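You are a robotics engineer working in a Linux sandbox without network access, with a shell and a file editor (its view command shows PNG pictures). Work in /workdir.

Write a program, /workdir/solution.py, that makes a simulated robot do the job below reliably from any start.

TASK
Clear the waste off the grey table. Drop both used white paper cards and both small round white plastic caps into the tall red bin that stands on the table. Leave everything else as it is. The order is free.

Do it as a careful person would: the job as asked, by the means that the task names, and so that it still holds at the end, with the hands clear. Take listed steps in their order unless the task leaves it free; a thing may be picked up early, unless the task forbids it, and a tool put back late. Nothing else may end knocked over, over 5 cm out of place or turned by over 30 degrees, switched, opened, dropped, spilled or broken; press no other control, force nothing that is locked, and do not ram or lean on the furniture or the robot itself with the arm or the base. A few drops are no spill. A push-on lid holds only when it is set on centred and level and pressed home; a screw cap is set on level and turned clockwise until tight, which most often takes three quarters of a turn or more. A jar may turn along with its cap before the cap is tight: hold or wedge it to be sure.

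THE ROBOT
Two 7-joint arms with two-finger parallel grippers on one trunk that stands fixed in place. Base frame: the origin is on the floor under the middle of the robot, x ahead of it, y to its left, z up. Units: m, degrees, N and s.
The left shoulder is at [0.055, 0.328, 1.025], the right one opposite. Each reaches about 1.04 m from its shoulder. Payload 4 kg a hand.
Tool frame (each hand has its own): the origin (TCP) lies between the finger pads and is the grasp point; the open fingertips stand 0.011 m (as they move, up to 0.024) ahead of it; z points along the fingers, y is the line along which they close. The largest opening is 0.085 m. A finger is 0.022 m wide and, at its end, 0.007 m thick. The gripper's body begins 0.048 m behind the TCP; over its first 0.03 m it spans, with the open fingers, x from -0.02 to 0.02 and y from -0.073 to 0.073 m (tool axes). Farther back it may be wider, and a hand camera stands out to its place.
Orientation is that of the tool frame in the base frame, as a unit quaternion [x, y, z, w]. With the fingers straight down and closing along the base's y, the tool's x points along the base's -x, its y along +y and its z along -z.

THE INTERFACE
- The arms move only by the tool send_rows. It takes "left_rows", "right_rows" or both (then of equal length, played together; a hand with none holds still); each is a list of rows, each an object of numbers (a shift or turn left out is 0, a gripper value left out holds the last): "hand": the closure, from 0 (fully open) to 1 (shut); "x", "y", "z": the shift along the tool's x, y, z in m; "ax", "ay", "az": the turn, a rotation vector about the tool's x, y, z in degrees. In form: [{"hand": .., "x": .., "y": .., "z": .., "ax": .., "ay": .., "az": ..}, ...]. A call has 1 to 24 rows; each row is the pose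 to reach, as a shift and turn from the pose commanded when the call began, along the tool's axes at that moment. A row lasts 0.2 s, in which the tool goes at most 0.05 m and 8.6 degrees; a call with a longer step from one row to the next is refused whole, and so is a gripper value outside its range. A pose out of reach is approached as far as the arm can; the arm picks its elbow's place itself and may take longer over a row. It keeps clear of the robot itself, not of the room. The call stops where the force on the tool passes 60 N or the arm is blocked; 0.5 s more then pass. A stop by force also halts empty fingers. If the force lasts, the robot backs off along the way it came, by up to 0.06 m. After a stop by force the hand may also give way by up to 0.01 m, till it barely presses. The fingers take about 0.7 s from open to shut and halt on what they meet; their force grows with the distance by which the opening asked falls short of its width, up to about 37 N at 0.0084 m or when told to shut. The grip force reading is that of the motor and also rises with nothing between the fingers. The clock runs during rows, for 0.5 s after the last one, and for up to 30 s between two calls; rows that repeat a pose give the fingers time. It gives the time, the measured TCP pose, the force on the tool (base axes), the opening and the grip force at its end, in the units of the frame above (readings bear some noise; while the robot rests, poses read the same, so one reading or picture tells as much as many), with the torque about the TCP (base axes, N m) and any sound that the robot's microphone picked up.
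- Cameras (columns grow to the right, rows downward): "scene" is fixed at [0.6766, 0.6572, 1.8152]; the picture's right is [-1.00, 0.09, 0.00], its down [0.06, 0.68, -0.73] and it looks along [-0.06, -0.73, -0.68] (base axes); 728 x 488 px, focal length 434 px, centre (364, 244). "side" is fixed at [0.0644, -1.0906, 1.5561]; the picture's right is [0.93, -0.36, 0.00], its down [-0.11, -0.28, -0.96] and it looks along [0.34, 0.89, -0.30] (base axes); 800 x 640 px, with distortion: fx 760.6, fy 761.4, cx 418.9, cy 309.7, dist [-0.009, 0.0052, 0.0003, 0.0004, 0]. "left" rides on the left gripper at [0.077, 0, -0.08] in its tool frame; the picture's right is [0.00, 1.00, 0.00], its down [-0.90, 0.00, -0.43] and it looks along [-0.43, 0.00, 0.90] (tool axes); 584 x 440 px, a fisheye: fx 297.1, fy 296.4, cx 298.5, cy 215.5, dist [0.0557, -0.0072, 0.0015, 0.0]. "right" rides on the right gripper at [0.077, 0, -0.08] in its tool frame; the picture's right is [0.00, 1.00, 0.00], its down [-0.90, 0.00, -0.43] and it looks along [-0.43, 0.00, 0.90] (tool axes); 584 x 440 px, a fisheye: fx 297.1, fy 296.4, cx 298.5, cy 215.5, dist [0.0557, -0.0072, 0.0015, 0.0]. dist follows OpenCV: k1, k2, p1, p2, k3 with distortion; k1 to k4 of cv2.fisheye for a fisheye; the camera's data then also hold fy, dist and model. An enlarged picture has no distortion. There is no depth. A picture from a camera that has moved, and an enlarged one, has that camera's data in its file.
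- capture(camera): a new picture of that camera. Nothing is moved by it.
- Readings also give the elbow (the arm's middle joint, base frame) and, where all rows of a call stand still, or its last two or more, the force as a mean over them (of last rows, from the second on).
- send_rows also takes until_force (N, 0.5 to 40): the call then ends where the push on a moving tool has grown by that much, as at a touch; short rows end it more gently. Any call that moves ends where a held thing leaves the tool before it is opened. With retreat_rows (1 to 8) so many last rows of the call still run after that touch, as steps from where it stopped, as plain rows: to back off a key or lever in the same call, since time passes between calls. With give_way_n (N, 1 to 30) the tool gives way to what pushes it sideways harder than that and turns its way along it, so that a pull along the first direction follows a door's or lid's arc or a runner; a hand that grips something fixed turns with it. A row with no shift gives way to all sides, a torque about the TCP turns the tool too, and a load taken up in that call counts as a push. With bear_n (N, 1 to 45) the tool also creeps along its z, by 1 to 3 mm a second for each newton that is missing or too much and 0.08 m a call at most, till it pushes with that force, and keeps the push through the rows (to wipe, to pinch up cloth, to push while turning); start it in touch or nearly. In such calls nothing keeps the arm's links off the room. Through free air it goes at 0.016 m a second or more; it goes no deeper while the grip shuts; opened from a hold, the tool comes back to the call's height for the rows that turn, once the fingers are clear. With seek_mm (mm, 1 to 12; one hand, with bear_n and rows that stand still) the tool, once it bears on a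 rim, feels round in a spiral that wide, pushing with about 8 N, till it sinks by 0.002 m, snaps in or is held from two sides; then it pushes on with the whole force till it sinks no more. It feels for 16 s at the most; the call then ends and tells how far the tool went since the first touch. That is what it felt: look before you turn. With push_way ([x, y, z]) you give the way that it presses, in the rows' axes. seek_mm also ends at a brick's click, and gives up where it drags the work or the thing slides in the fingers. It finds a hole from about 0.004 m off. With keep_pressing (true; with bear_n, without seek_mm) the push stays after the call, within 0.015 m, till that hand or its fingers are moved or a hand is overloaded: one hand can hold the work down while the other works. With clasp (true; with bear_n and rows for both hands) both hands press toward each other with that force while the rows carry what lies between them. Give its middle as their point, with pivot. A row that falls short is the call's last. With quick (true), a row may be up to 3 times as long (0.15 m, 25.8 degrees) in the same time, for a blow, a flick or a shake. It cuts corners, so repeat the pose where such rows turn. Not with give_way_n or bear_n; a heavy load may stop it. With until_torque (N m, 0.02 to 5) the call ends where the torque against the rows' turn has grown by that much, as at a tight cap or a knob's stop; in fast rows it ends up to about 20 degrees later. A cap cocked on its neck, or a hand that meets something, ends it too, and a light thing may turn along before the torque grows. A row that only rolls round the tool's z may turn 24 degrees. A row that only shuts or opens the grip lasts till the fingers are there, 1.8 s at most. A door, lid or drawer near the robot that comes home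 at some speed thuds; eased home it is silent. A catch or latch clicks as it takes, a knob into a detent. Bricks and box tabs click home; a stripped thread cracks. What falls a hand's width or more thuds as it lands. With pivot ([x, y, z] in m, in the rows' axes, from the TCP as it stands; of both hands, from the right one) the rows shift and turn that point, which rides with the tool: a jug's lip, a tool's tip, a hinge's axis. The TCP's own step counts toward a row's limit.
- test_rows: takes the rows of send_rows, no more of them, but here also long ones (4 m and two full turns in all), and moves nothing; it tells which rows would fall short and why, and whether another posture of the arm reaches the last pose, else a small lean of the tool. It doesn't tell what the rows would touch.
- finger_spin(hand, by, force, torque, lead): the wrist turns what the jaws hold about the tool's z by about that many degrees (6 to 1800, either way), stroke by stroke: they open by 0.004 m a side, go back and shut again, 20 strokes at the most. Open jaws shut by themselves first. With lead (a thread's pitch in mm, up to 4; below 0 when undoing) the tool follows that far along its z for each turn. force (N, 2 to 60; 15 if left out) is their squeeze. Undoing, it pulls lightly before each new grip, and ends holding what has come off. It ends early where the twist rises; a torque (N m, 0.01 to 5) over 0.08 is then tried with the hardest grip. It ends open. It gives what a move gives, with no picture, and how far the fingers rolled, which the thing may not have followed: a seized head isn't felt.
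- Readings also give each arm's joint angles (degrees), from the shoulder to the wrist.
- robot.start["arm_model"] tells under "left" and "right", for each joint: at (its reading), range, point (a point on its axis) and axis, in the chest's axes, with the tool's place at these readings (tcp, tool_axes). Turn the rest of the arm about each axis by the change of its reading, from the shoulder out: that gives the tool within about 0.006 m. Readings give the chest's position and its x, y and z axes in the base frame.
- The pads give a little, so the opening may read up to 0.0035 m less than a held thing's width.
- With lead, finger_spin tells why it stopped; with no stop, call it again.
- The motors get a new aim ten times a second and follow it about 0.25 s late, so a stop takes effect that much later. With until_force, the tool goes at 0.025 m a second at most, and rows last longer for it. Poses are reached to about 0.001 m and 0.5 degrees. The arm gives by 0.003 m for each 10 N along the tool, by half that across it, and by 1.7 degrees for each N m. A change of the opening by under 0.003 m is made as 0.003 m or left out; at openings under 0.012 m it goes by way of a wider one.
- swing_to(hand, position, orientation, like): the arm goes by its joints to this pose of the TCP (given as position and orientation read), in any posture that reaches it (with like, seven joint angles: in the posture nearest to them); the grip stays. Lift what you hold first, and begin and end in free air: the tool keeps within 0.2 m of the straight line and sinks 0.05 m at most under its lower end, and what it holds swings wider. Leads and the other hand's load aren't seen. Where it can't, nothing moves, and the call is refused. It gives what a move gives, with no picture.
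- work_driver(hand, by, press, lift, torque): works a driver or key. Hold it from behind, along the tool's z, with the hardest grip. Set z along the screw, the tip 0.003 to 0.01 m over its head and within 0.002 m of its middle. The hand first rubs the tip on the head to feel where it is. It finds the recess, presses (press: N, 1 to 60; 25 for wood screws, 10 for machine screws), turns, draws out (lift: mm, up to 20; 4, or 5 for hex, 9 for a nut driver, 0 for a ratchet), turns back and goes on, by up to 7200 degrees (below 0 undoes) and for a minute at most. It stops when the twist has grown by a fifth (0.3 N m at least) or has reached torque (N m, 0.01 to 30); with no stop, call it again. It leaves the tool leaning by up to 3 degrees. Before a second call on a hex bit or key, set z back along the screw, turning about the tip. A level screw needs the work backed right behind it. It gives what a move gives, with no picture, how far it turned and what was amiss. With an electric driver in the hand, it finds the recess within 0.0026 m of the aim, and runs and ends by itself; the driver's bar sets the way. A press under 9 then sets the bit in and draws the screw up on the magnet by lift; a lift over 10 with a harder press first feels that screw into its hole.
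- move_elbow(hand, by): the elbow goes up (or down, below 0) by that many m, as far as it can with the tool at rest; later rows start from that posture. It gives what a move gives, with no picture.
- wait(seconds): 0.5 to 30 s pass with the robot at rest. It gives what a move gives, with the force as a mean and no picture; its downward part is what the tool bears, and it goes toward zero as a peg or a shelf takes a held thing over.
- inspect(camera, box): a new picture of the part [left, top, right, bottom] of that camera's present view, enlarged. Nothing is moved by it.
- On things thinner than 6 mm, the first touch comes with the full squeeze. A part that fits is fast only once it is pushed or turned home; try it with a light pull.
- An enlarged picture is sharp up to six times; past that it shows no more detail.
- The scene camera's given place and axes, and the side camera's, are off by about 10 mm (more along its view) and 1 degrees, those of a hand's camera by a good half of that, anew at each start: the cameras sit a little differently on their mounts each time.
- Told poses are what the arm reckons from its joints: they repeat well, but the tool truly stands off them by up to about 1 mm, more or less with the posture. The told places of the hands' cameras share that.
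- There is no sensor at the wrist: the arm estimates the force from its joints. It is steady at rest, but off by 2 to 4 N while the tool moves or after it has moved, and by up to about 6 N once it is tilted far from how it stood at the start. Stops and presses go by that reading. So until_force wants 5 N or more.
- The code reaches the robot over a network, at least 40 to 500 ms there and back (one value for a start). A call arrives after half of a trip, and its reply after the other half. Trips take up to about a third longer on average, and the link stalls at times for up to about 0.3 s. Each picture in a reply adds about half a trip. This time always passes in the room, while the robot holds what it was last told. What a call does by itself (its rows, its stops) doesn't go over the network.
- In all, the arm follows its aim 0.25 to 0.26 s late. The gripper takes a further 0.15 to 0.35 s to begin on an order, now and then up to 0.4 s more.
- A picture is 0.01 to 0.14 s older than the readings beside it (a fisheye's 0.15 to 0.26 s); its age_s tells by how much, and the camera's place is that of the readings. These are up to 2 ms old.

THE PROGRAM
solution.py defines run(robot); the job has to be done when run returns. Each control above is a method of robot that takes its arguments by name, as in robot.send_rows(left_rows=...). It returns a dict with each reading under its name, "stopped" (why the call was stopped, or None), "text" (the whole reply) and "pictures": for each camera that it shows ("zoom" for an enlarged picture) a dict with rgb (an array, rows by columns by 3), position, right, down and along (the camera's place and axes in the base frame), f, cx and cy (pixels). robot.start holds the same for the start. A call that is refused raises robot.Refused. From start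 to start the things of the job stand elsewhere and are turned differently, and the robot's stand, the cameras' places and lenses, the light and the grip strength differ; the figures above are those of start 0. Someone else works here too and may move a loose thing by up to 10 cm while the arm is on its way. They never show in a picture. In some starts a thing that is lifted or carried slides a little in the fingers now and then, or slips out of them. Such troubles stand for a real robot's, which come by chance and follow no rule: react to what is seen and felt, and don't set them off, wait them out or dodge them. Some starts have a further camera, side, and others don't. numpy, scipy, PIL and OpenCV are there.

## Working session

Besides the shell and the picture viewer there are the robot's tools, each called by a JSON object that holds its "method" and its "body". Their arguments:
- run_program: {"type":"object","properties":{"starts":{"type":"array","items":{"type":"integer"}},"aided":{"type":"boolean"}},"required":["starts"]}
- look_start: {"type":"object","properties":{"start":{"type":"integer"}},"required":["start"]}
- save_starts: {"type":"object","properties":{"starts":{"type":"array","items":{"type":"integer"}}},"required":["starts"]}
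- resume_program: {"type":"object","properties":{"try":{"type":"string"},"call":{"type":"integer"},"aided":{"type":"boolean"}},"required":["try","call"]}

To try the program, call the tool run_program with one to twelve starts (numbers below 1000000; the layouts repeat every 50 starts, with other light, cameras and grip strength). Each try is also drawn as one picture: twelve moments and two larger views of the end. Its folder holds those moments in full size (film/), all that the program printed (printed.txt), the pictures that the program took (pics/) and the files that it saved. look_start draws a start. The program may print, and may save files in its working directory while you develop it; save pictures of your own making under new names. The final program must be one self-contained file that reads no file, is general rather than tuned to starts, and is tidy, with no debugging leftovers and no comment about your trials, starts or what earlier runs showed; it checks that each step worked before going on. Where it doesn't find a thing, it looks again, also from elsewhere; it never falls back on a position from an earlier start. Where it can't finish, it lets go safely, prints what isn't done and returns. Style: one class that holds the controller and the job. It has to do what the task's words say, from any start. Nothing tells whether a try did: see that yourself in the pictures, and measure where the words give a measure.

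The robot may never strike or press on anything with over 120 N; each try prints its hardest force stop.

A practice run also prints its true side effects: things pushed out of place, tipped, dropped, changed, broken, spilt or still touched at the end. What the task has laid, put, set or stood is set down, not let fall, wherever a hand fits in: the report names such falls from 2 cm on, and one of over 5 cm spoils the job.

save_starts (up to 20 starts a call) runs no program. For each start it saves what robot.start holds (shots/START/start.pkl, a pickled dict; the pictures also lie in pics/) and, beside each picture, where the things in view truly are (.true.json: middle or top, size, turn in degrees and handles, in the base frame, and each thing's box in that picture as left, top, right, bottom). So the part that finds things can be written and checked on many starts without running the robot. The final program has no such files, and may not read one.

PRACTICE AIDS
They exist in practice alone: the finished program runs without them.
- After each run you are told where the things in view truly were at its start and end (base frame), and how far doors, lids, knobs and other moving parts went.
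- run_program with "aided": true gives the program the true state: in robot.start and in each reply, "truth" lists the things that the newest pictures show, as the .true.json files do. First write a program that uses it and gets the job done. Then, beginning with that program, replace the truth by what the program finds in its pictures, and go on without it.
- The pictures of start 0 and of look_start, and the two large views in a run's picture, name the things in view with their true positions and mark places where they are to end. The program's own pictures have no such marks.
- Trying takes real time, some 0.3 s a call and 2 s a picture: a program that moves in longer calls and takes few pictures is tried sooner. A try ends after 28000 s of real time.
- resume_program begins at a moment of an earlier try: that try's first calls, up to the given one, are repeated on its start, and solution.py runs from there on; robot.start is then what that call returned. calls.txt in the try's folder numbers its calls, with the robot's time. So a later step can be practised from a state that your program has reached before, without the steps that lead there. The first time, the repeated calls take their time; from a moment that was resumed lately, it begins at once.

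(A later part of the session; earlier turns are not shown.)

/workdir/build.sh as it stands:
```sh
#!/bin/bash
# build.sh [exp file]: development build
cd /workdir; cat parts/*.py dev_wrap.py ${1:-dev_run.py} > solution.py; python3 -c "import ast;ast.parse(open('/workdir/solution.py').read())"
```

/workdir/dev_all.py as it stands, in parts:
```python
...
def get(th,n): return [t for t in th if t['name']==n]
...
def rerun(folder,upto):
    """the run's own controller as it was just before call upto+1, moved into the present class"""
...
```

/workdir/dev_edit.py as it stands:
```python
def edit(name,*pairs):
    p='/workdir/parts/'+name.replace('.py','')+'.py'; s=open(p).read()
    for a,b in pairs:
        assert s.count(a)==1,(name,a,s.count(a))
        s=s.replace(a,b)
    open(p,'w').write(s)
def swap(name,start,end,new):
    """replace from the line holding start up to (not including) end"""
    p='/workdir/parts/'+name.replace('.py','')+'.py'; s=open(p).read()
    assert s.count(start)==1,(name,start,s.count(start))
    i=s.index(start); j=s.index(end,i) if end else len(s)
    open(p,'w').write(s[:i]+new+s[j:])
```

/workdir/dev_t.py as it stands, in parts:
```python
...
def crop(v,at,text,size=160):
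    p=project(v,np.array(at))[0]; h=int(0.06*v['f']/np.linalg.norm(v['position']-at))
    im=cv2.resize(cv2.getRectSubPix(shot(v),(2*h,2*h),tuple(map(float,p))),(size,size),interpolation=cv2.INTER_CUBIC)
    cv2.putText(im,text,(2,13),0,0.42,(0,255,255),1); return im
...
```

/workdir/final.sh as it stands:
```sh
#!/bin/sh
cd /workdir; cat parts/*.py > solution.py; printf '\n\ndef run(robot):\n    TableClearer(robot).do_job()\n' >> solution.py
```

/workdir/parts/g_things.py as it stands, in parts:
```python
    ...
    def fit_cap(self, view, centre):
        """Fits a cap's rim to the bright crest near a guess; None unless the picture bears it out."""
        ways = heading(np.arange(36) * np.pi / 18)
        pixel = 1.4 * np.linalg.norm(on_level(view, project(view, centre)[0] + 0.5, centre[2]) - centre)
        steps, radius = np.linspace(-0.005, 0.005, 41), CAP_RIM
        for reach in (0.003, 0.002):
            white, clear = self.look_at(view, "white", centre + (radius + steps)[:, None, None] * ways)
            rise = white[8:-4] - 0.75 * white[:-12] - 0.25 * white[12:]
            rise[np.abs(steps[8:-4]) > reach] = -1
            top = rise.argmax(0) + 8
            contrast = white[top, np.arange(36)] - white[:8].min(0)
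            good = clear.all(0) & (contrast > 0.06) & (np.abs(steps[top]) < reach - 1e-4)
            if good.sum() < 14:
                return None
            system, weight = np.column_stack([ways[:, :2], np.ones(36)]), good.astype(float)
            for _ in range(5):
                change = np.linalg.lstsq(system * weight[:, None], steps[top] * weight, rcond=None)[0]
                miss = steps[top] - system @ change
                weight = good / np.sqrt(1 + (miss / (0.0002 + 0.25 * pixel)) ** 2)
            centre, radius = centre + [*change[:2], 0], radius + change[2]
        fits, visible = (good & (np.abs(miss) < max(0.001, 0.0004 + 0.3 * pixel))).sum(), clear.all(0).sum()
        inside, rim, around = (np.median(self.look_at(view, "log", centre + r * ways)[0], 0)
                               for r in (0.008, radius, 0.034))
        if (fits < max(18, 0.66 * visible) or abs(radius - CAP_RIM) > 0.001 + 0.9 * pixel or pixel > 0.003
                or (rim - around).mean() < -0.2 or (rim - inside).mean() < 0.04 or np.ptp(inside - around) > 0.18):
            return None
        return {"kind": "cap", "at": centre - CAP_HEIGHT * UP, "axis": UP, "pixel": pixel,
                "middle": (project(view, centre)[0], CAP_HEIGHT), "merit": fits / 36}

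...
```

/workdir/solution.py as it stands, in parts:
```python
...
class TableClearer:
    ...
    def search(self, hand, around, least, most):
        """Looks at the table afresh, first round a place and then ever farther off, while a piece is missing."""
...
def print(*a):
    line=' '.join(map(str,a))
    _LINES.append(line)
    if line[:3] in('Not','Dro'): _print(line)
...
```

View /workdir/viz/a.png

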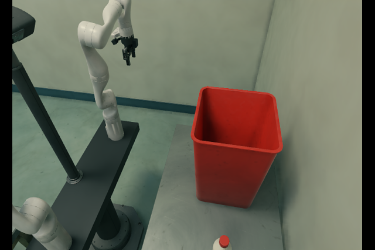

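```bash
cd /workdir && grep -A1 "^feel_table" runs/038_start177/trace.txt | tail -1 | cut -c1-250; cat > dev_j.py <<'EOF'
from dev_t import *
import re
ims=[]; folder='runs/038_start177'; at=np.array([0.698,-0.777,0.86])
T=rerun(folder,999)
for k,v in enumerate(T.views):
    for s in v.get('seen',[]):
        if s['kind']=='cap' and np.linalg.norm(s['at'][:2]-at[:2])<0.04: ims.append(crop(v,at,'%d m%.2f px%.4f %s'%(k,s['merit'],s['pixel'],s['axis'][2]),300))
im=cv2.imread('runs/038_start175/film.png'); h=im.shape[0]; im=im[int(h*0.55):]; ims.append(cv2.resize(im,(int(300*im.shape[1]/im.shape[0]),300),interpolation=cv2.INTER_AREA)); cv2.imwrite('viz/a.png',np.hstack(ims))
EOF
python dev_j.py
```

```text
     things=[('card', [0.58, 0.11], 2.0), ('card', [0.56, -0.061], 2.0), ('cap', [0.617, -0.17], 2.0), ('cap', [0.928, -0.219], 1.9), ('cap', [0.698, -0.777], 0.7)]
Dropped into the bin: 2 cards and 2 caps.
```

View /workdir/viz/a.png

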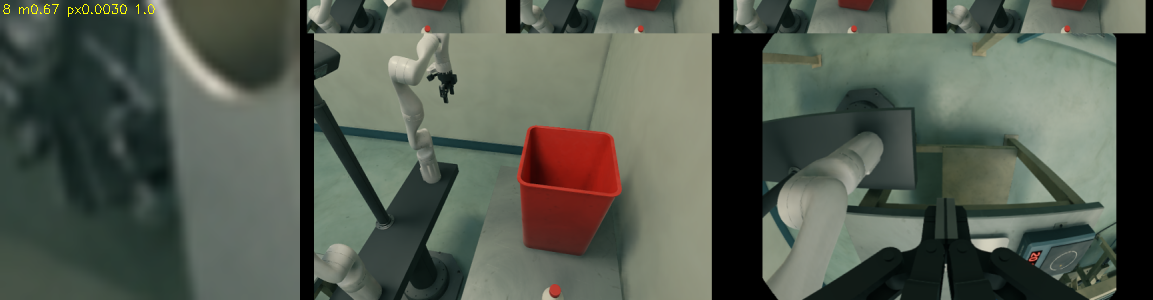

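```bash
cd /workdir && python - <<'EOF'
from dev_edit import *
edit('g_things',('CAP_HEIGHT), "merit": fits / 36}','CAP_HEIGHT), "merit": fits / 36 * min(0.002 / pixel, 1)}'))
EOF
./build.sh
```

```text
(no output)
```

{"method": "run_program", "body": {"starts": [176,226,223,200,202,203]}}

```text
start 176: the program ran to its end; ended at 363 s after 195 calls; force stops 0; side effects: none; picture: runs/039_start176/film.png
truly, at the start (base frame, m): blanking cap middle [0.526, -0.102, 0.85], turned 16.0 degrees; scrap bin middle [0.72, 0.105, 1.05], turned -180.0 degrees; blanking cap middle [0.811, -0.11, 0.85], turned 116.0 degrees; route card middle [0.45, 0.113, 0.841], turned 173.0 degrees; route card middle [0.472, -0.009, 0.841], turned -172.0 degrees; measuring jug middle [0.55, -0.38, 0.912], turned 20.0 degrees; rubber stamp middle [0.55, 0.375, 0.879], turned -90.0 degrees; bottle cap middle [0.72, -0.25, 1.023], turned -90.0 degrees; gear oil bottle middle [0.72, -0.25, 0.934], turned -90.0 degrees; scrap tin middle [0.55, -0.62, 0.865], turned 180.0 degrees; ink pad middle [0.7, 0.355, 0.848], turned -180.0 degrees
truly, at the end (base frame, m): blanking cap middle [0.657, 0.208, 0.854], turned 111.0 degrees; scrap bin middle [0.72, 0.105, 1.05], turned 180.0 degrees; blanking cap middle [0.621, 0.209, 0.864], turned 93.0 degrees; route card middle [0.668, 0.026, 0.847], turned -173.0 degrees; route card middle [0.732, 0.046, 0.845], turned -94.0 degrees
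search call=193 t=356 cpu=4.6  -> None []
Dropped into the bin: 2 cards and 2 caps.

start 226: the program ran to its end; ended at 384 s after 197 calls; force stops 0; side effects: none; picture: runs/039_start226/film.png
truly, at the start (base frame, m): blanking cap middle [0.526, -0.102, 0.85], turned 16.0 degrees; scrap bin middle [0.72, 0.105, 1.05], turned -180.0 degrees; blanking cap middle [0.811, -0.11, 0.85], turned 116.0 degrees; route card middle [0.45, 0.113, 0.841], turned 173.0 degrees; route card middle [0.472, -0.009, 0.841], turned -172.0 degrees; measuring jug middle [0.55, -0.38, 0.912], turned 20.0 degrees; rubber stamp middle [0.55, 0.375, 0.879], turned -90.0 degrees; bottle cap middle [0.72, -0.25, 1.023], turned -90.0 degrees; gear oil bottle middle [0.72, -0.25, 0.934], turned -90.0 degrees; scrap tin middle [0.55, -0.62, 0.865], turned 180.0 degrees; ink pad middle [0.7, 0.355, 0.848], turned -180.0 degrees
truly, at the end (base frame, m): blanking cap middle [0.632, 0.204, 0.854], turned -111.0 degrees; scrap bin middle [0.72, 0.105, 1.05], turned -180.0 degrees; blanking cap middle [0.727, 0.106, 0.854], turned 135.0 degrees; route card middle [0.663, 0.13, 0.859], turned -167.0 degrees; route card middle [0.667, 0.115, 0.857], turned -156.0 degrees; rubber stamp middle [0.55, 0.375, 0.879], turned -90.0 degrees
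search call=197 t=384 cpu=4.2  -> None [('cap', [0.788, -0.143], 0.2)]
Dropped into the bin: 2 cards and 2 caps.

start 223: the program ran to its end; ended at 364 s after 197 calls; force stops 0; side effects: none; picture: runs/039_start223/film.png
truly, at the start (base frame, m): blanking cap middle [0.595, -0.081, 0.85], turned 115.0 degrees; scrap bin middle [0.85, 0.069, 1.05], turned 81.0 degrees; blanking cap middle [0.785, -0.191, 0.85], turned 7.0 degrees; route card middle [0.53, 0.221, 0.841], turned -136.0 degrees; route card middle [0.567, 0.054, 0.841], turned 69.0 degrees; measuring jug middle [0.6, -0.43, 0.912], turned 20.0 degrees; rubber stamp middle [0.6, 0.368, 0.879], turned -90.0 degrees; bottle cap middle [0.77, -0.3, 1.023], turned -90.0 degrees
truly, at the end (base frame, m): blanking cap middle [0.886, 0.117, 0.854], turned -67.0 degrees; scrap bin middle [0.85, 0.069, 1.05], turned 81.0 degrees; blanking cap middle [0.788, 0.051, 0.854], turned -13.0 degrees; route card middle [0.8, 0.081, 0.864], turned -110.0 degrees; route card middle [0.908, 0.079, 0.858], turned -145.0 degrees
take_card call=137 t=244 cpu=1.1 [[0.532, 0.221]] -> None 
take_card call=138 t=244 cpu=1.1 [[0.532, 0.221]] -> None 
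search call=195 t=356 cpu=4.4  -> None []
Dropped into the bin: 2 cards and 2 caps.

start 200: the program ran to its end; ended at 457 s after 209 calls; force stops 0; side effects: none; picture: runs/039_start200/film.png
truly, at the start (base frame, m): blanking cap middle [0.522, -0.073, 0.85], turned 92.0 degrees; scrap bin middle [0.752, -0.04, 1.05], turned -85.0 degrees; blanking cap middle [0.477, -0.185, 0.85], turned 50.0 degrees; route card middle [0.46, 0.197, 0.841], turned 31.0 degrees; route card middle [0.532, 0.067, 0.841], turned 87.0 degrees; rubber stamp middle [0.479, 0.32, 0.879], turned -90.0 degrees; measuring jug middle [0.55, -0.38, 0.912], turned 20.0 degrees; bottle cap middle [0.72, -0.25, 1.023], turned -90.0 degrees; ink pad middle [0.629, 0.3, 0.848], turned -180.0 degrees; gear oil bottle middle [0.72, -0.25, 0.934], turned -90.0 degrees; scrap tin middle [0.55, -0.62, 0.865], turned 180.0 degrees
truly, at the end (base frame, m): blanking cap middle [0.815, -0.055, 0.854], turned -42.0 degrees; scrap bin middle [0.752, -0.04, 1.05], turned -85.0 degrees; blanking cap middle [0.772, -0.02, 0.854], turned -2.0 degrees; route card middle [0.697, -0.042, 0.857], turned -176.0 degrees; route card middle [0.732, -0.044, 0.86], turned 41.0 degrees
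  [117 swing_to] REFUSED it found no way there; nothing moved
  [130 swing_to] REFUSED it found no way there; nothing moved
  [166 swing_to] REFUSED it found no way there; nothing moved
search call=208 t=450 cpu=4.9  -> None []
Dropped into the bin: 2 cards and 2 caps.

start 202: the program ran to its end; ended at 395 s after 211 calls; force stops 0; side effects: none; picture: runs/039_start202/film.png
truly, at the start (base frame, m): blanking cap middle [0.426, -0.142, 0.85], turned 138.0 degrees; scrap bin middle [0.799, -0.102, 1.05], turned 86.0 degrees; blanking cap middle [0.484, -0.289, 0.85], turned 10.0 degrees; route card middle [0.448, 0.137, 0.841], turned 121.0 degrees; route card middle [0.572, -0.271, 0.841], turned -94.0 degrees; measuring jug middle [0.55, -0.48, 0.912], turned 20.0 degrees; rubber stamp middle [0.55, 0.258, 0.879], turned -90.0 degrees; bottle cap middle [0.72, -0.35, 1.023], turned -90.0 degrees; gear oil bottle middle [0.72, -0.35, 0.934], turned -90.0 degrees; ink pad middle [0.7, 0.238, 0.848], turned -180.0 degrees
truly, at the end (base frame, m): blanking cap middle [0.858, -0.114, 0.855], turned 78.0 degrees; scrap bin middle [0.799, -0.102, 1.05], turned 86.0 degrees; blanking cap middle [0.892, -0.098, 0.854], turned 79.0 degrees; route card middle [0.857, -0.133, 0.868], turned 177.0 degrees; route card middle [0.85, -0.128, 0.865], turned -26.0 degrees
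take_cap call=47 t=108 cpu=2.8 [[0.425, -0.141]] -> False 
  [139 swing_to] REFUSED it found no way there; nothing moved
search call=208 t=384 cpu=5.0  -> None []
Dropped into the bin: 2 cards and 2 caps.

start 203: the program ran to its end; ended at 479 s after 229 calls; force stops 0; side effects: none; picture: runs/039_start203/film.png
truly, at the start (base frame, m): blanking cap middle [0.519, -0.248, 0.85], turned -54.0 degrees; scrap bin middle [0.799, -0.044, 1.05], turned 82.0 degrees; blanking cap middle [0.62, -0.266, 0.85], turned -22.0 degrees; route card middle [0.53, 0.1, 0.841], turned -90.0 degrees; route card middle [0.53, -0.06, 0.841], turned -86.0 degrees; measuring jug middle [0.6, -0.43, 0.912], turned 20.0 degrees; rubber stamp middle [0.56, 0.27, 0.879], turned -90.0 degrees; bottle cap middle [0.77, -0.3, 1.023], turned -90.0 degrees; ink pad middle [0.71, 0.25, 0.848], turned -180.0 degrees
truly, at the end (base frame, m): blanking cap middle [0.783, -0.041, 0.864], turned -96.0 degrees; scrap bin middle [0.799, -0.044, 1.05], turned 82.0 degrees; blanking cap middle [0.848, -0.096, 0.854], turned -63.0 degrees; route card middle [0.735, -0.092, 0.86], turned -52.0 degrees; route card middle [0.793, -0.103, 0.868], turned -115.0 degrees
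  [53 send_rows] t=125 p=[0.519, -0.25, 0.937] F=[-0.8, 0.6, 0.2] op=0.0206  stopped in row 5 (right hand): the held thing left the tool; the commanded pose is now the
bin_load call=54 t=126 cpu=1.5  -> False 
search call=58 t=133 cpu=2.6  -> None [('card', [0.529, 0.097], 2.0), ('card', [0.529, -0.062], 2.0), ('cap', [0.619, -0.267], 2.0), ('cap', [0.521, -0.25], 1.0)]
search call=223 t=460 cpu=4.9  -> None []
Dropped into the bin: 2 cards and 2 caps.
```

```bash
cd /workdir && ./final.sh && cp solution.py final_v1.py && python - <<'EOF'
import ast,re
src=open('solution.py').read(); tree=ast.parse(src)
print(len(src.splitlines()),'lines; classes:',[n.name for n in tree.body if isinstance(n,ast.ClassDef)],'longest',max(map(len,src.splitlines())))
names=[n.name for n in ast.walk(tree) if isinstance(n,ast.FunctionDef)]+[t.id for n in tree.body if isinstance(n,ast.Assign) for x in n.targets for t in ast.walk(x) if isinstance(t,ast.Name)]
print('unused:',[n for n in names if len(re.findall(r'\b%s\b'%n,src))<2])
for f in ast.walk(tree):
    if isinstance(f,ast.FunctionDef):
        st={n.id for n in ast.walk(f) if isinstance(n,ast.Name) and isinstance(n.ctx,ast.Store)}; ld={n.id for n in ast.walk(f) if isinstance(n,ast.Name) and isinstance(n.ctx,ast.Load)}
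        if st-ld-{'_'}: print(f.name,st-ld-{'_'})
print([l.strip()[:70] for l in src.splitlines() if re.search(r'open\(|pickle|truth|print\(|start \d|trial',l)])
EOF
```

```text
1959 lines; classes: ['TableClearer'] longest 120
unused: ['run', '__init__']
find_cards {'score'}
['print("Not done: the red bin was not found, so nothing was touched.")', 'print(f"Not done: {left} {kind}(s) still on the table could not be tak', 'print(f"Not done: {PIECES - count - left} {kind}(s) could not be found', 'print(f"Dropped into the bin: {self.binned[\'card\']} cards and {self.bi']
```

{"method": "run_program", "body": {"starts": [30,31,32,33,34,35]}}

```text
start 30: the program ran to its end; ended at 420 s after 198 calls; force stops 0; side effects: none; picture: runs/040_start30/film.png
truly, at the start (base frame, m): blanking cap middle [0.503, -0.08, 0.85], turned -91.0 degrees; scrap bin middle [0.77, -0.058, 1.05], turned -180.0 degrees; blanking cap middle [0.492, -0.245, 0.85], turned 89.0 degrees; route card middle [0.535, 0.021, 0.841], turned 80.0 degrees; route card middle [0.541, -0.162, 0.841], turned -178.0 degrees; measuring jug middle [0.6, -0.43, 0.912], turned 20.0 degrees; rubber stamp middle [0.6, 0.212, 0.879], turned -90.0 degrees; bottle cap middle [0.77, -0.3, 1.023], turned -90.0 degrees
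truly, at the end (base frame, m): blanking cap middle [0.796, -0.034, 0.854], turned -130.0 degrees; scrap bin middle [0.77, -0.058, 1.05], turned 180.0 degrees; blanking cap middle [0.873, 0.047, 0.864], turned -93.0 degrees; route card middle [0.717, -0.074, 0.847], turned 163.0 degrees; route card middle [0.726, 0.0, 0.845], turned -98.0 degrees; kitchen scale middle [-0.25, -0.64, 0.869], turned 180.0 degrees
Dropped into the bin: 2 cards and 2 caps.

start 31: the program ran to its end; ended at 414 s after 195 calls; force stops 0; side effects: none; picture: runs/040_start31/film.png
truly, at the start (base frame, m): blanking cap middle [0.524, -0.189, 0.85], turned 136.0 degrees; scrap bin middle [0.758, 0.013, 1.05], turned -84.0 degrees; blanking cap middle [0.771, -0.271, 0.85], turned 26.0 degrees; route card middle [0.463, 0.258, 0.841], turned -90.0 degrees; route card middle [0.486, 0.014, 0.841], turned -59.0 degrees; measuring jug middle [0.55, -0.48, 0.912], turned 20.0 degrees; rubber stamp middle [0.55, 0.317, 0.879], turned -90.0 degrees; bottle cap middle [0.72, -0.35, 1.023], turned -90.0 degrees; gear oil bottle middle [0.72, -0.35, 0.934], turned -90.0 degrees; ink pad middle [0.7, 0.297, 0.848], turned -180.0 degrees
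truly, at the end (base frame, m): blanking cap middle [0.857, 0.038, 0.863], turned 131.0 degrees; scrap bin middle [0.758, 0.013, 1.05], turned -84.0 degrees; blanking cap middle [0.792, -0.02, 0.854], turned -47.0 degrees; route card middle [0.667, 0.057, 0.846], turned -86.0 degrees; route card middle [0.776, 0.025, 0.856], turned 17.0 degrees
Dropped into the bin: 2 cards and 2 caps.

start 32: the program ran to its end; ended at 371 s after 201 calls; force stops 0; side effects: none; picture: runs/040_start32/film.png
truly, at the start (base frame, m): blanking cap middle [0.536, -0.185, 0.85], turned 133.0 degrees; scrap bin middle [0.834, -0.011, 1.05], turned 98.0 degrees; blanking cap middle [0.711, -0.218, 0.85], turned -4.0 degrees; route card middle [0.512, 0.284, 0.841], turned 122.0 degrees; route card middle [0.498, -0.035, 0.841], turned 7.0 degrees; measuring jug middle [0.6, -0.43, 0.912], turned 20.0 degrees; rubber stamp middle [0.651, 0.27, 0.879], turned -90.0 degrees; bottle cap middle [0.77, -0.3, 1.023], turned -90.0 degrees
truly, at the end (base frame, m): blanking cap middle [0.917, 0.074, 0.854], turned 138.0 degrees; scrap bin middle [0.834, -0.011, 1.05], turned 98.0 degrees; blanking cap middle [0.835, -0.01, 0.854], turned 2.0 degrees; route card middle [0.757, -0.034, 0.845], turned -90.0 degrees; route card middle [0.887, 0.019, 0.857], turned -6.0 degrees
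Dropped into the bin: 2 cards and 2 caps.

start 33: the program ran to its end; ended at 439 s after 224 calls; force stops 0; side effects: none; picture: runs/040_start33/film.png
truly, at the start (base frame, m): blanking cap middle [0.473, -0.24, 0.85], turned -179.0 degrees; scrap bin middle [0.816, 0.074, 1.05], turned 82.0 degrees; blanking cap middle [0.783, -0.157, 0.85], turned 132.0 degrees; route card middle [0.463, 0.152, 0.841], turned 8.0 degrees; route card middle [0.466, -0.014, 0.841], turned -165.0 degrees; measuring jug middle [0.55, -0.38, 0.912], turned 20.0 degrees; rubber stamp middle [0.55, 0.368, 0.879], turned -90.0 degrees; bottle cap middle [0.72, -0.25, 1.023], turned -90.0 degrees; gear oil bottle middle [0.72, -0.25, 0.934], turned -90.0 degrees; scrap tin middle [0.55, -0.62, 0.865], turned 180.0 degrees; ink pad middle [0.7, 0.348, 0.848], turned -180.0 degrees
truly, at the end (base frame, m): blanking cap middle [0.799, 0.121, 0.854], turned -137.0 degrees; scrap bin middle [0.816, 0.074, 1.05], turned 82.0 degrees; blanking cap middle [0.744, 0.004, 0.854], turned -133.0 degrees; route card middle [0.755, 0.043, 0.858], turned 4.0 degrees; route card middle [0.866, 0.052, 0.845], turned 21.0 degrees
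Dropped into the bin: 2 cards and 2 caps.

start 34: the program ran to its end; ended at 408 s after 199 calls; force stops 0; side effects: none; picture: runs/040_start34/film.png
truly, at the start (base frame, m): blanking cap middle [0.502, -0.218, 0.85], turned 135.0 degrees; scrap bin middle [0.77, -0.031, 1.05], turned -180.0 degrees; blanking cap middle [0.707, -0.228, 0.85], turned -167.0 degrees; route card middle [0.511, 0.069, 0.841], turned 124.0 degrees; route card middle [0.522, -0.071, 0.841], turned -174.0 degrees; measuring jug middle [0.6, -0.43, 0.912], turned 20.0 degrees; rubber stamp middle [0.6, 0.239, 0.879], turned -90.0 degrees; bottle cap middle [0.77, -0.3, 1.023], turned -90.0 degrees
truly, at the end (base frame, m): blanking cap middle [0.784, 0.051, 0.854], turned -117.0 degrees; scrap bin middle [0.77, -0.031, 1.05], turned -180.0 degrees; blanking cap middle [0.748, 0.012, 0.863], turned -51.0 degrees; route card middle [0.828, -0.076, 0.847], turned 177.0 degrees; route card middle [0.784, -0.082, 0.845], turned -79.0 degrees
Dropped into the bin: 2 cards and 2 caps.

start 35: the program ran to its end; ended at 374 s after 195 calls; force stops 0; side effects: none; picture: runs/040_start35/film.png
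truly, at the start (base frame, m): blanking cap middle [0.482, -0.235, 0.85], turned 51.0 degrees; scrap bin middle [0.73, 0.05, 1.05], turned -180.0 degrees; blanking cap middle [0.63, -0.236, 0.85], turned -50.0 degrees; route card middle [0.508, 0.187, 0.841], turned 88.0 degrees; route card middle [0.53, -0.01, 0.841], turned -86.0 degrees; measuring jug middle [0.6, -0.38, 0.912], turned 20.0 degrees; rubber stamp middle [0.56, 0.32, 0.879], turned -90.0 degrees; bottle cap middle [0.77, -0.25, 1.023], turned -90.0 degrees; ink pad middle [0.71, 0.3, 0.848], turned -180.0 degrees
truly, at the end (base frame, m): blanking cap middle [0.771, -0.05, 0.854], turned 41.0 degrees; scrap bin middle [0.73, 0.05, 1.05], turned -180.0 degrees; blanking cap middle [0.788, 0.159, 0.868], turned -2.0 degrees; route card middle [0.684, -0.001, 0.848], turned 103.0 degrees; route card middle [0.674, 0.007, 0.845], turned -94.0 degrees
Dropped into the bin: 2 cards and 2 caps.
```

```bash
cd /workdir && sed -n 47,55p parts/f_cards.py
```

```text
        border, normals = card_border(4, 2)
        yaws = np.radians(np.arange(0, 180, 6))
        scores = np.zeros((len(yaws), rows, columns), np.float32)
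        for score, yaw in zip(scores, yaws):
            inner, outer = (np.round((border + s * normals) @ turn_about(2, yaw).T / step).astype(int) + pad
                            for s in (-0.008, 0.008))
            for (i, j, _), (k, m, _) in zip(inner, outer):
                contrast = white[i:i + rows, j:j + columns] - white[k:k + rows, m:m + columns]
                score += np.nan_to_num(np.clip(contrast / 0.12 - 1, -1, 1), copy=False)
```

{"method": "run_program", "body": {"starts": [36,37,38,39,40,41]}}

```text
start 36: the program ran to its end; ended at 365 s after 203 calls; force stops 0; side effects: none; picture: runs/041_start36/film.png
truly, at the start (base frame, m): blanking cap middle [0.546, -0.201, 0.85], turned 35.0 degrees; scrap bin middle [0.86, -0.022, 1.05], turned 105.0 degrees; blanking cap middle [0.631, -0.264, 0.85], turned 106.0 degrees; route card middle [0.534, 0.1, 0.841], turned -90.0 degrees; route card middle [0.504, -0.046, 0.841], turned 177.0 degrees; measuring jug middle [0.6, -0.43, 0.912], turned 20.0 degrees; rubber stamp middle [0.564, 0.27, 0.879], turned -90.0 degrees; bottle cap middle [0.77, -0.3, 1.023], turned -90.0 degrees; ink pad middle [0.714, 0.25, 0.848], turned -180.0 degrees
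truly, at the end (base frame, m): blanking cap middle [0.948, 0.012, 0.854], turned 68.0 degrees; scrap bin middle [0.86, -0.022, 1.05], turned 105.0 degrees; blanking cap middle [0.927, 0.1, 0.854], turned 32.0 degrees; route card middle [0.799, -0.002, 0.847], turned -33.0 degrees; route card middle [0.82, -0.083, 0.845], turned -158.0 degrees
Dropped into the bin: 2 cards and 2 caps.

start 37: the program ran to its end; ended at 450 s after 243 calls; force stops 0; side effects: none; picture: runs/041_start37/film.png
truly, at the start (base frame, m): blanking cap middle [0.243, -0.653, 0.85], turned 114.0 degrees; scrap bin middle [0.566, -0.658, 1.05], turned -130.0 degrees; blanking cap middle [0.223, -0.518, 0.85], turned 151.0 degrees; route card middle [0.453, -0.35, 0.841], turned -128.0 degrees; route card middle [0.338, -0.438, 0.841], turned 37.0 degrees; measuring jug middle [0.156, -0.764, 0.912], turned -25.0 degrees; bottle cap middle [0.368, -0.792, 1.023], turned -135.0 degrees; gear oil bottle middle [0.368, -0.792, 0.934], turned -135.0 degrees; rusty washer middle [0.005, -0.928, 0.845], turned 135.0 degrees; scrap tin middle [-0.014, -0.933, 0.865], turned 135.0 degrees; rusty washer middle [-0.028, -0.919, 0.845], turned 135.0 degrees
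truly, at the end (base frame, m): blanking cap middle [0.593, -0.725, 0.854], turned -7.0 degrees; scrap bin middle [0.566, -0.658, 1.05], turned -130.0 degrees; blanking cap middle [0.691, -0.681, 0.864], turned 21.0 degrees; route card middle [0.527, -0.656, 0.845], turned -35.0 degrees; route card middle [0.555, -0.578, 0.845], turned 143.0 degrees; measuring jug middle [0.156, -0.764, 0.912], turned -25.0 degrees; bottle cap middle [0.368, -0.792, 1.023], turned -135.0 degrees; gear oil bottle middle [0.368, -0.792, 0.934], turned -135.0 degrees
Dropped into the bin: 2 cards and 2 caps.

start 38: the program ran to its end; ended at 369 s after 196 calls; force stops 0; side effects: none; picture: runs/041_start38/film.png
truly, at the start (base frame, m): blanking cap middle [0.512, -0.163, 0.85], turned -126.0 degrees; scrap bin middle [0.825, -0.031, 1.05], turned -89.0 degrees; blanking cap middle [0.486, -0.237, 0.85], turned -5.0 degrees; route card middle [0.54, 0.1, 0.841], turned -90.0 degrees; route card middle [0.588, -0.044, 0.841], turned -96.0 degrees; measuring jug middle [0.6, -0.43, 0.912], turned 20.0 degrees; rubber stamp middle [0.57, 0.27, 0.879], turned -90.0 degrees; bottle cap middle [0.77, -0.3, 1.023], turned -90.0 degrees
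truly, at the end (base frame, m): blanking cap middle [0.739, 0.056, 0.864], turned 133.0 degrees; scrap bin middle [0.825, -0.031, 1.05], turned -89.0 degrees; blanking cap middle [0.829, -0.043, 0.854], turned -59.0 degrees; route card middle [0.773, -0.01, 0.847], turned 36.0 degrees; route card middle [0.85, 0.042, 0.845], turned 179.0 degrees
Dropped into the bin: 2 cards and 2 caps.

start 39: the program ran to its end; ended at 410 s after 212 calls; force stops 0; side effects: none; picture: runs/041_start39/film.png
truly, at the start (base frame, m): blanking cap middle [0.51, -0.26, 0.85], turned 177.0 degrees; scrap bin middle [0.698, -0.05, 1.05], turned -180.0 degrees; blanking cap middle [0.744, -0.256, 0.85], turned -146.0 degrees; route card middle [0.49, 0.028, 0.841], turned -85.0 degrees; route card middle [0.498, -0.11, 0.841], turned -86.0 degrees; rubber stamp middle [0.528, 0.22, 0.879], turned -90.0 degrees; measuring jug middle [0.6, -0.48, 0.912], turned 20.0 degrees; bottle cap middle [0.77, -0.35, 1.023], turned -90.0 degrees; ink pad middle [0.678, 0.2, 0.848], turned -180.0 degrees; gear oil bottle middle [0.77, -0.35, 0.934], turned -90.0 degrees
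truly, at the end (base frame, m): blanking cap middle [0.803, 0.054, 0.854], turned 98.0 degrees; scrap bin middle [0.698, -0.05, 1.05], turned -180.0 degrees; blanking cap middle [0.694, -0.058, 0.854], turned -109.0 degrees; route card middle [0.643, -0.093, 0.858], turned 72.0 degrees; route card middle [0.64, -0.003, 0.845], turned 6.0 degrees
Dropped into the bin: 2 cards and 2 caps.

start 40: the program ran to its end; ended at 380 s after 203 calls; force stops 0; side effects: none; picture: runs/041_start40/film.png
truly, at the start (base frame, m): blanking cap middle [0.584, -0.265, 0.85], turned 165.0 degrees; scrap bin middle [0.867, -0.051, 1.05], turned 104.0 degrees; blanking cap middle [0.499, -0.351, 0.85], turned 116.0 degrees; route card middle [0.587, 0.132, 0.841], turned -161.0 degrees; route card middle [0.51, -0.027, 0.841], turned -173.0 degrees; measuring jug middle [0.6, -0.48, 0.912], turned 20.0 degrees; rubber stamp middle [0.6, 0.26, 0.879], turned -90.0 degrees; bottle cap middle [0.77, -0.35, 1.023], turned -90.0 degrees; gear oil bottle middle [0.77, -0.35, 0.934], turned -90.0 degrees
truly, at the end (base frame, m): blanking cap middle [0.826, -0.081, 0.864], turned 86.0 degrees; scrap bin middle [0.867, -0.051, 1.05], turned 104.0 degrees; blanking cap middle [0.907, -0.158, 0.864], turned -22.0 degrees; route card middle [0.81, -0.012, 0.848], turned 174.0 degrees; route card middle [0.867, -0.023, 0.845], turned -178.0 degrees
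Dropped into the bin: 2 cards and 2 caps.

start 41: the program ran to its end; ended at 404 s after 217 calls; force stops 0; side effects: none; picture: runs/041_start41/film.png
truly, at the start (base frame, m): blanking cap middle [0.652, -0.172, 0.85], turned -70.0 degrees; scrap bin middle [0.71, 0.05, 1.05], turned -180.0 degrees; blanking cap middle [0.565, -0.207, 0.85], turned 3.0 degrees; route card middle [0.51, 0.15, 0.841], turned -90.0 degrees; route card middle [0.51, -0.01, 0.841], turned -86.0 degrees; rubber stamp middle [0.54, 0.32, 0.879], turned -90.0 degrees; measuring jug middle [0.6, -0.38, 0.912], turned 20.0 degrees; bottle cap middle [0.77, -0.25, 1.023], turned -90.0 degrees; ink pad middle [0.69, 0.3, 0.848], turned -180.0 degrees
truly, at the end (base frame, m): blanking cap middle [0.815, 0.146, 0.854], turned 83.0 degrees; scrap bin middle [0.71, 0.05, 1.05], turned -180.0 degrees; blanking cap middle [0.705, 0.006, 0.864], turned 127.0 degrees; route card middle [0.724, -0.01, 0.878], turned -54.0 degrees; route card middle [0.661, 0.098, 0.845], turned 145.0 degrees
Dropped into the bin: 2 cards and 2 caps.
```

```bash
cd /workdir; cmp solution.py final_v1.py
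```

```text
(no output)
```

{"method": "run_program", "body": {"starts": [42,43,44,45]}}

```text
start 42: the program ran to its end; ended at 355 s after 197 calls; force stops 0; side effects: none; picture: runs/042_start42/film.png
truly, at the start (base frame, m): blanking cap middle [0.565, -0.244, 0.85], turned -8.0 degrees; scrap bin middle [0.77, 0.095, 1.05], turned -180.0 degrees; blanking cap middle [0.849, -0.114, 0.85], turned -65.0 degrees; route card middle [0.517, 0.192, 0.841], turned -127.0 degrees; route card middle [0.509, 0.042, 0.841], turned -113.0 degrees; measuring jug middle [0.6, -0.43, 0.912], turned 20.0 degrees; rubber stamp middle [0.6, 0.365, 0.879], turned -90.0 degrees; bottle cap middle [0.77, -0.3, 1.023], turned -90.0 degrees
truly, at the end (base frame, m): blanking cap middle [0.741, 0.058, 0.854], turned -43.0 degrees; scrap bin middle [0.77, 0.095, 1.05], turned 180.0 degrees; blanking cap middle [0.792, 0.078, 0.854], turned -76.0 degrees; route card middle [0.712, 0.017, 0.857], turned 172.0 degrees; route card middle [0.708, 0.126, 0.845], turned 179.0 degrees
Dropped into the bin: 2 cards and 2 caps.

start 43: the program ran to its end; ended at 378 s after 199 calls; force stops 0; side effects: none; picture: runs/042_start43/film.png
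truly, at the start (base frame, m): blanking cap middle [0.66, -0.249, 0.85], turned -178.0 degrees; scrap bin middle [0.738, -0.05, 1.05], turned -180.0 degrees; blanking cap middle [0.783, -0.479, 0.85], turned -159.0 degrees; route card middle [0.494, 0.045, 0.841], turned 74.0 degrees; route card middle [0.498, -0.184, 0.841], turned -91.0 degrees; measuring jug middle [0.6, -0.48, 0.912], turned 20.0 degrees; rubber stamp middle [0.568, 0.22, 0.879], turned -90.0 degrees; bottle cap middle [0.77, -0.35, 1.023], turned -90.0 degrees; gear oil bottle middle [0.77, -0.35, 0.934], turned -90.0 degrees
truly, at the end (base frame, m): blanking cap middle [0.747, -0.051, 0.854], turned -35.0 degrees; scrap bin middle [0.738, -0.05, 1.05], turned 180.0 degrees; blanking cap middle [0.721, -0.087, 0.854], turned 161.0 degrees; route card middle [0.661, -0.099, 0.845], turned 82.0 degrees; route card middle [0.679, 0.011, 0.845], turned 3.0 degrees
Dropped into the bin: 2 cards and 2 caps.

start 44: the program ran to its end; ended at 377 s after 214 calls; force stops 0; side effects: none; picture: runs/042_start44/film.png
truly, at the start (base frame, m): blanking cap middle [0.504, -0.245, 0.85], turned 108.0 degrees; scrap bin middle [0.824, 0.021, 1.05], turned 83.0 degrees; blanking cap middle [0.573, -0.155, 0.85], turned 47.0 degrees; route card middle [0.521, 0.15, 0.841], turned -90.0 degrees; route card middle [0.571, -0.008, 0.841], turned 68.0 degrees; measuring jug middle [0.6, -0.38, 0.912], turned 20.0 degrees; rubber stamp middle [0.551, 0.32, 0.879], turned -90.0 degrees; bottle cap middle [0.77, -0.25, 1.023], turned -90.0 degrees; ink pad middle [0.701, 0.3, 0.848], turned -180.0 degrees
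truly, at the end (base frame, m): blanking cap middle [0.731, -0.06, 0.854], turned -67.0 degrees; scrap bin middle [0.824, 0.021, 1.05], turned 83.0 degrees; blanking cap middle [0.903, 0.117, 0.864], turned 62.0 degrees; route card middle [0.827, 0.0, 0.85], turned 119.0 degrees; route card middle [0.761, -0.021, 0.858], turned 50.0 degrees
Dropped into the bin: 2 cards and 2 caps.

start 45: the program ran to its end; ended at 498 s after 231 calls; force stops 0; side effects: none; picture: runs/042_start45/film.png
truly, at the start (base frame, m): blanking cap middle [0.49, -0.219, 0.85], turned 92.0 degrees; scrap bin middle [0.683, -0.05, 1.05], turned -180.0 degrees; blanking cap middle [0.588, -0.265, 0.85], turned -45.0 degrees; route card middle [0.433, 0.127, 0.841], turned -97.0 degrees; route card middle [0.483, -0.11, 0.841], turned -86.0 degrees; measuring jug middle [0.55, -0.48, 0.912], turned 20.0 degrees; rubber stamp middle [0.513, 0.22, 0.879], turned -90.0 degrees; bottle cap middle [0.72, -0.35, 1.023], turned -90.0 degrees; gear oil bottle middle [0.72, -0.35, 0.934], turned -90.0 degrees; ink pad middle [0.663, 0.2, 0.848], turned -180.0 degrees
truly, at the end (base frame, m): blanking cap middle [0.615, 0.008, 0.854], turned 76.0 degrees; scrap bin middle [0.683, -0.05, 1.05], turned -180.0 degrees; blanking cap middle [0.681, 0.036, 0.864], turned -50.0 degrees; route card middle [0.629, -0.081, 0.848], turned -132.0 degrees; route card middle [0.668, -0.042, 0.846], turned 9.0 degrees
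Dropped into the bin: 2 cards and 2 caps.
```

{"method": "run_program", "body": {"starts": [46,47,48,49]}}

```text
start 46: the program ran to its end; ended at 470 s after 231 calls; force stops 0; side effects: none; picture: runs/043_start46/film.png
truly, at the start (base frame, m): blanking cap middle [0.248, -0.49, 0.85], turned 167.0 degrees; scrap bin middle [0.614, -0.614, 1.05], turned 135.0 degrees; blanking cap middle [0.441, -0.752, 0.85], turned -159.0 degrees; route card middle [0.556, -0.226, 0.841], turned -47.0 degrees; route card middle [0.356, -0.466, 0.841], turned 113.0 degrees; measuring jug middle [0.156, -0.764, 0.912], turned -25.0 degrees; bottle cap middle [0.368, -0.792, 1.023], turned -135.0 degrees; gear oil bottle middle [0.368, -0.792, 0.934], turned -135.0 degrees; rusty washer middle [0.005, -0.928, 0.845], turned 135.0 degrees; scrap tin middle [-0.014, -0.933, 0.865], turned 135.0 degrees; rusty washer middle [-0.028, -0.919, 0.845], turned 135.0 degrees
truly, at the end (base frame, m): blanking cap middle [0.675, -0.664, 0.854], turned -63.0 degrees; scrap bin middle [0.614, -0.614, 1.05], turned 135.0 degrees; blanking cap middle [0.623, -0.59, 0.854], turned 80.0 degrees; route card middle [0.591, -0.637, 0.856], turned -37.0 degrees; route card middle [0.56, -0.584, 0.858], turned 132.0 degrees; measuring jug middle [0.156, -0.764, 0.912], turned -25.0 degrees; bottle cap middle [0.368, -0.792, 1.023], turned -135.0 degrees; gear oil bottle middle [0.368, -0.792, 0.934], turned -135.0 degrees; scrap tin middle [-0.014, -0.933, 0.865], turned 135.0 degrees
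Dropped into the bin: 2 cards and 2 caps.

start 47: the program ran to its end; ended at 384 s after 206 calls; force stops 0; side effects: none; picture: runs/043_start47/film.png
truly, at the start (base frame, m): blanking cap middle [0.417, -0.129, 0.85], turned 97.0 degrees; scrap bin middle [0.72, -0.093, 1.05], turned -180.0 degrees; blanking cap middle [0.623, -0.292, 0.85], turned -145.0 degrees; route card middle [0.47, -0.011, 0.841], turned -2.0 degrees; route card middle [0.509, -0.201, 0.841], turned 84.0 degrees; measuring jug middle [0.55, -0.48, 0.912], turned 20.0 degrees; rubber stamp middle [0.55, 0.177, 0.879], turned -90.0 degrees; bottle cap middle [0.72, -0.35, 1.023], turned -90.0 degrees; gear oil bottle middle [0.72, -0.35, 0.934], turned -90.0 degrees
truly, at the end (base frame, m): blanking cap middle [0.768, -0.042, 0.854], turned -128.0 degrees; scrap bin middle [0.72, -0.093, 1.05], turned 180.0 degrees; blanking cap middle [0.697, -0.088, 0.854], turned -151.0 degrees; route card middle [0.659, -0.147, 0.846], turned 0.0 degrees; route card middle [0.781, -0.115, 0.845], turned 177.0 degrees
Dropped into the bin: 2 cards and 2 caps.

start 48: the program ran to its end; ended at 424 s after 205 calls; force stops 0; side effects: none; picture: runs/043_start48/film.png
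truly, at the start (base frame, m): blanking cap middle [0.696, -0.218, 0.85], turned 7.0 degrees; scrap bin middle [0.732, 0.0, 1.05], turned -180.0 degrees; blanking cap middle [0.785, -0.396, 0.85], turned 102.0 degrees; route card middle [0.513, 0.141, 0.841], turned -104.0 degrees; route card middle [0.532, -0.06, 0.841], turned -86.0 degrees; measuring jug middle [0.6, -0.43, 0.912], turned 20.0 degrees; rubber stamp middle [0.562, 0.27, 0.879], turned -90.0 degrees; bottle cap middle [0.77, -0.3, 1.023], turned -90.0 degrees; ink pad middle [0.712, 0.25, 0.848], turned -180.0 degrees
truly, at the end (base frame, m): blanking cap middle [0.685, 0.084, 0.864], turned 69.0 degrees; scrap bin middle [0.732, 0.0, 1.05], turned 180.0 degrees; blanking cap middle [0.736, 0.008, 0.854], turned 115.0 degrees; route card middle [0.769, -0.027, 0.859], turned -4.0 degrees; route card middle [0.789, -0.049, 0.845], turned 5.0 degrees
Dropped into the bin: 2 cards and 2 caps.

start 49: the program ran to its end; ended at 499 s after 217 calls; force stops 0; side effects: none; picture: runs/043_start49/film.png
truly, at the start (base frame, m): blanking cap middle [0.579, 0.091, 0.85], turned 88.0 degrees; scrap bin middle [0.797, 0.05, 1.05], turned -180.0 degrees; blanking cap middle [0.879, -0.167, 0.85], turned 124.0 degrees; route card middle [0.513, 0.203, 0.841], turned -30.0 degrees; route card middle [0.56, -0.015, 0.841], turned -165.0 degrees; measuring jug middle [0.6, -0.38, 0.912], turned 20.0 degrees; rubber stamp middle [0.627, 0.32, 0.879], turned -90.0 degrees; bottle cap middle [0.77, -0.25, 1.023], turned -90.0 degrees
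truly, at the end (base frame, m): blanking cap middle [0.886, 0.153, 0.864], turned -65.0 degrees; scrap bin middle [0.797, 0.05, 1.05], turned 180.0 degrees; blanking cap middle [0.687, -0.004, 0.864], turned -101.0 degrees; route card middle [0.833, 0.05, 0.848], turned 17.0 degrees; route card middle [0.824, 0.085, 0.845], turned -143.0 degrees
Dropped into the bin: 2 cards and 2 caps.
```

```bash
cd /workdir; ls runs/043_start46 | tr '\n' ' '; echo; sed -n '50,54p' runs/043_start46/calls.txt | cut -c1-260; for d in runs/04[0-3]_*; do echo -n "${d##*start}:$(grep -ci 'left the tool' $d/calls.txt)/$(grep -ci thud $d/calls.txt) "; done; python -c "
import cv2; im=cv2.imread('runs/043_start46/film.png'); cv2.imwrite('viz/a.png',cv2.resize(im,None,fx=1100/im.shape[1],fy=1100/im.shape[1],interpolation=cv2.INTER_AREA))"
```

```text
calls.txt film film.png pics printed.txt solution.py 
50 120.2 s wait
51 120.5 s capture
52 123.6 s send_rows
53 125.9 s send_rows
54 127.9 s send_rows
30:0/0 31:0/0 32:0/0 33:0/0 34:0/0 35:0/0 36:0/0 37:0/0 38:0/0 39:0/0 40:0/0 41:0/0 42:0/0 43:0/0 44:0/0 45:0/0 46:0/0 47:0/0 48:0/0 49:0/0 
```

View /workdir/viz/a.png

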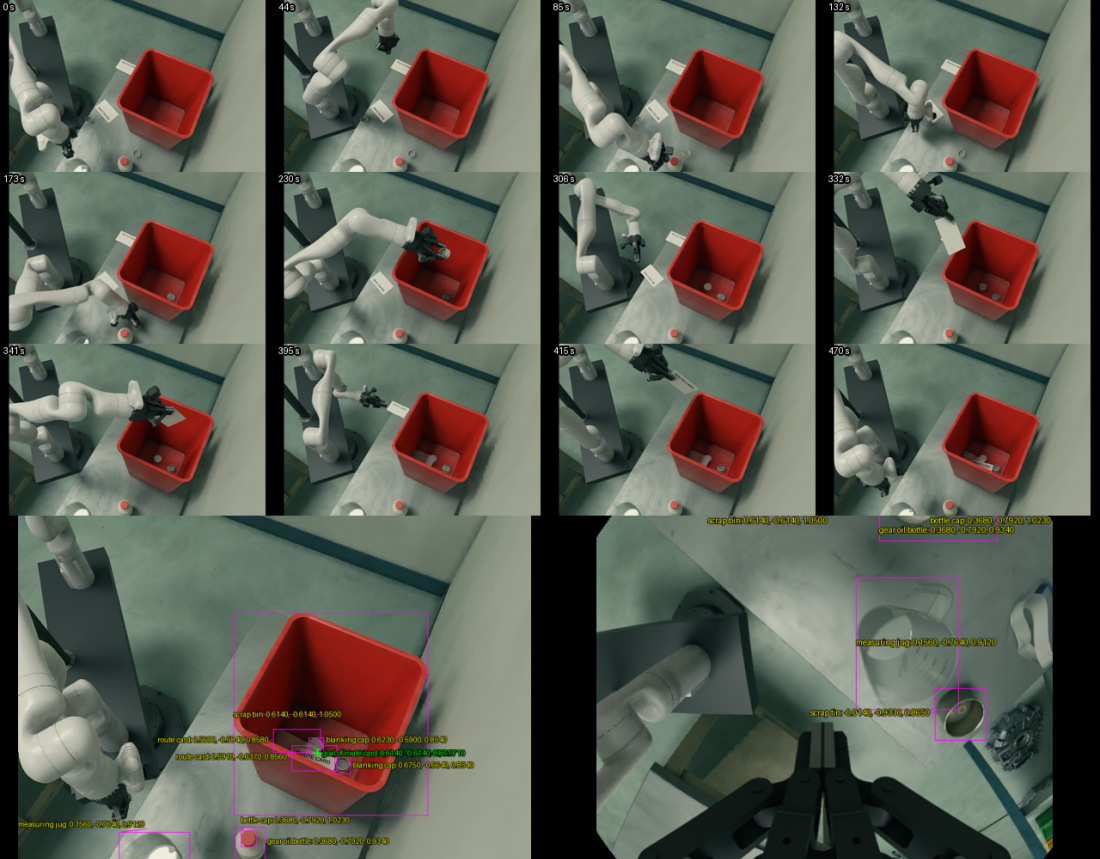

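```bash
cd /workdir && python - <<'EOF'
import glob,re
def lifts(d):
    s=''.join({'wait':'w','capture':'c','send_rows':'r','swing_to':'s'}.get(l.split()[3].strip(':,'),'?') for l in open(d+'/calls.txt') if len(l.split())>3 and l[0].isdigit())
    caps=len(re.findall(r'wcrwcrrr(?=[sr])',s)); cards=len(re.findall(r'srrrr+s',s)); drops=len(re.findall(r'rcrwrr',s))
    return '%s:%d+%d/%d'%(d.split('start')[1],caps,cards,drops)
print('known',[lifts(d) for d in ['runs/039_start203','runs/035_start153','runs/035_start127','runs/039_start200','runs/039_start202','runs/038_start178']])
print(' '.join(lifts(d) for d in sorted(glob.glob('runs/04[0-3]_*'))))
EOF
cmp solution.py final_v1.py && tail -4 solution.py
```

```text
known ['203:3+2/4', '153:2+3/4', '127:2+3/4', '200:2+2/4', '202:2+2/4', '178:2+2/4']
30:2+2/4 31:2+2/4 32:2+2/4 33:3+2/4 34:2+2/4 35:2+2/4 36:2+2/4 37:2+3/4 38:2+2/4 39:2+2/4 40:2+2/4 41:2+2/4 42:2+2/4 43:2+2/4 44:2+2/4 45:3+2/4 46:3+2/4 47:2+2/4 48:2+2/4 49:2+2/4


def run(robot):
    TableClearer(robot).do_job()
```

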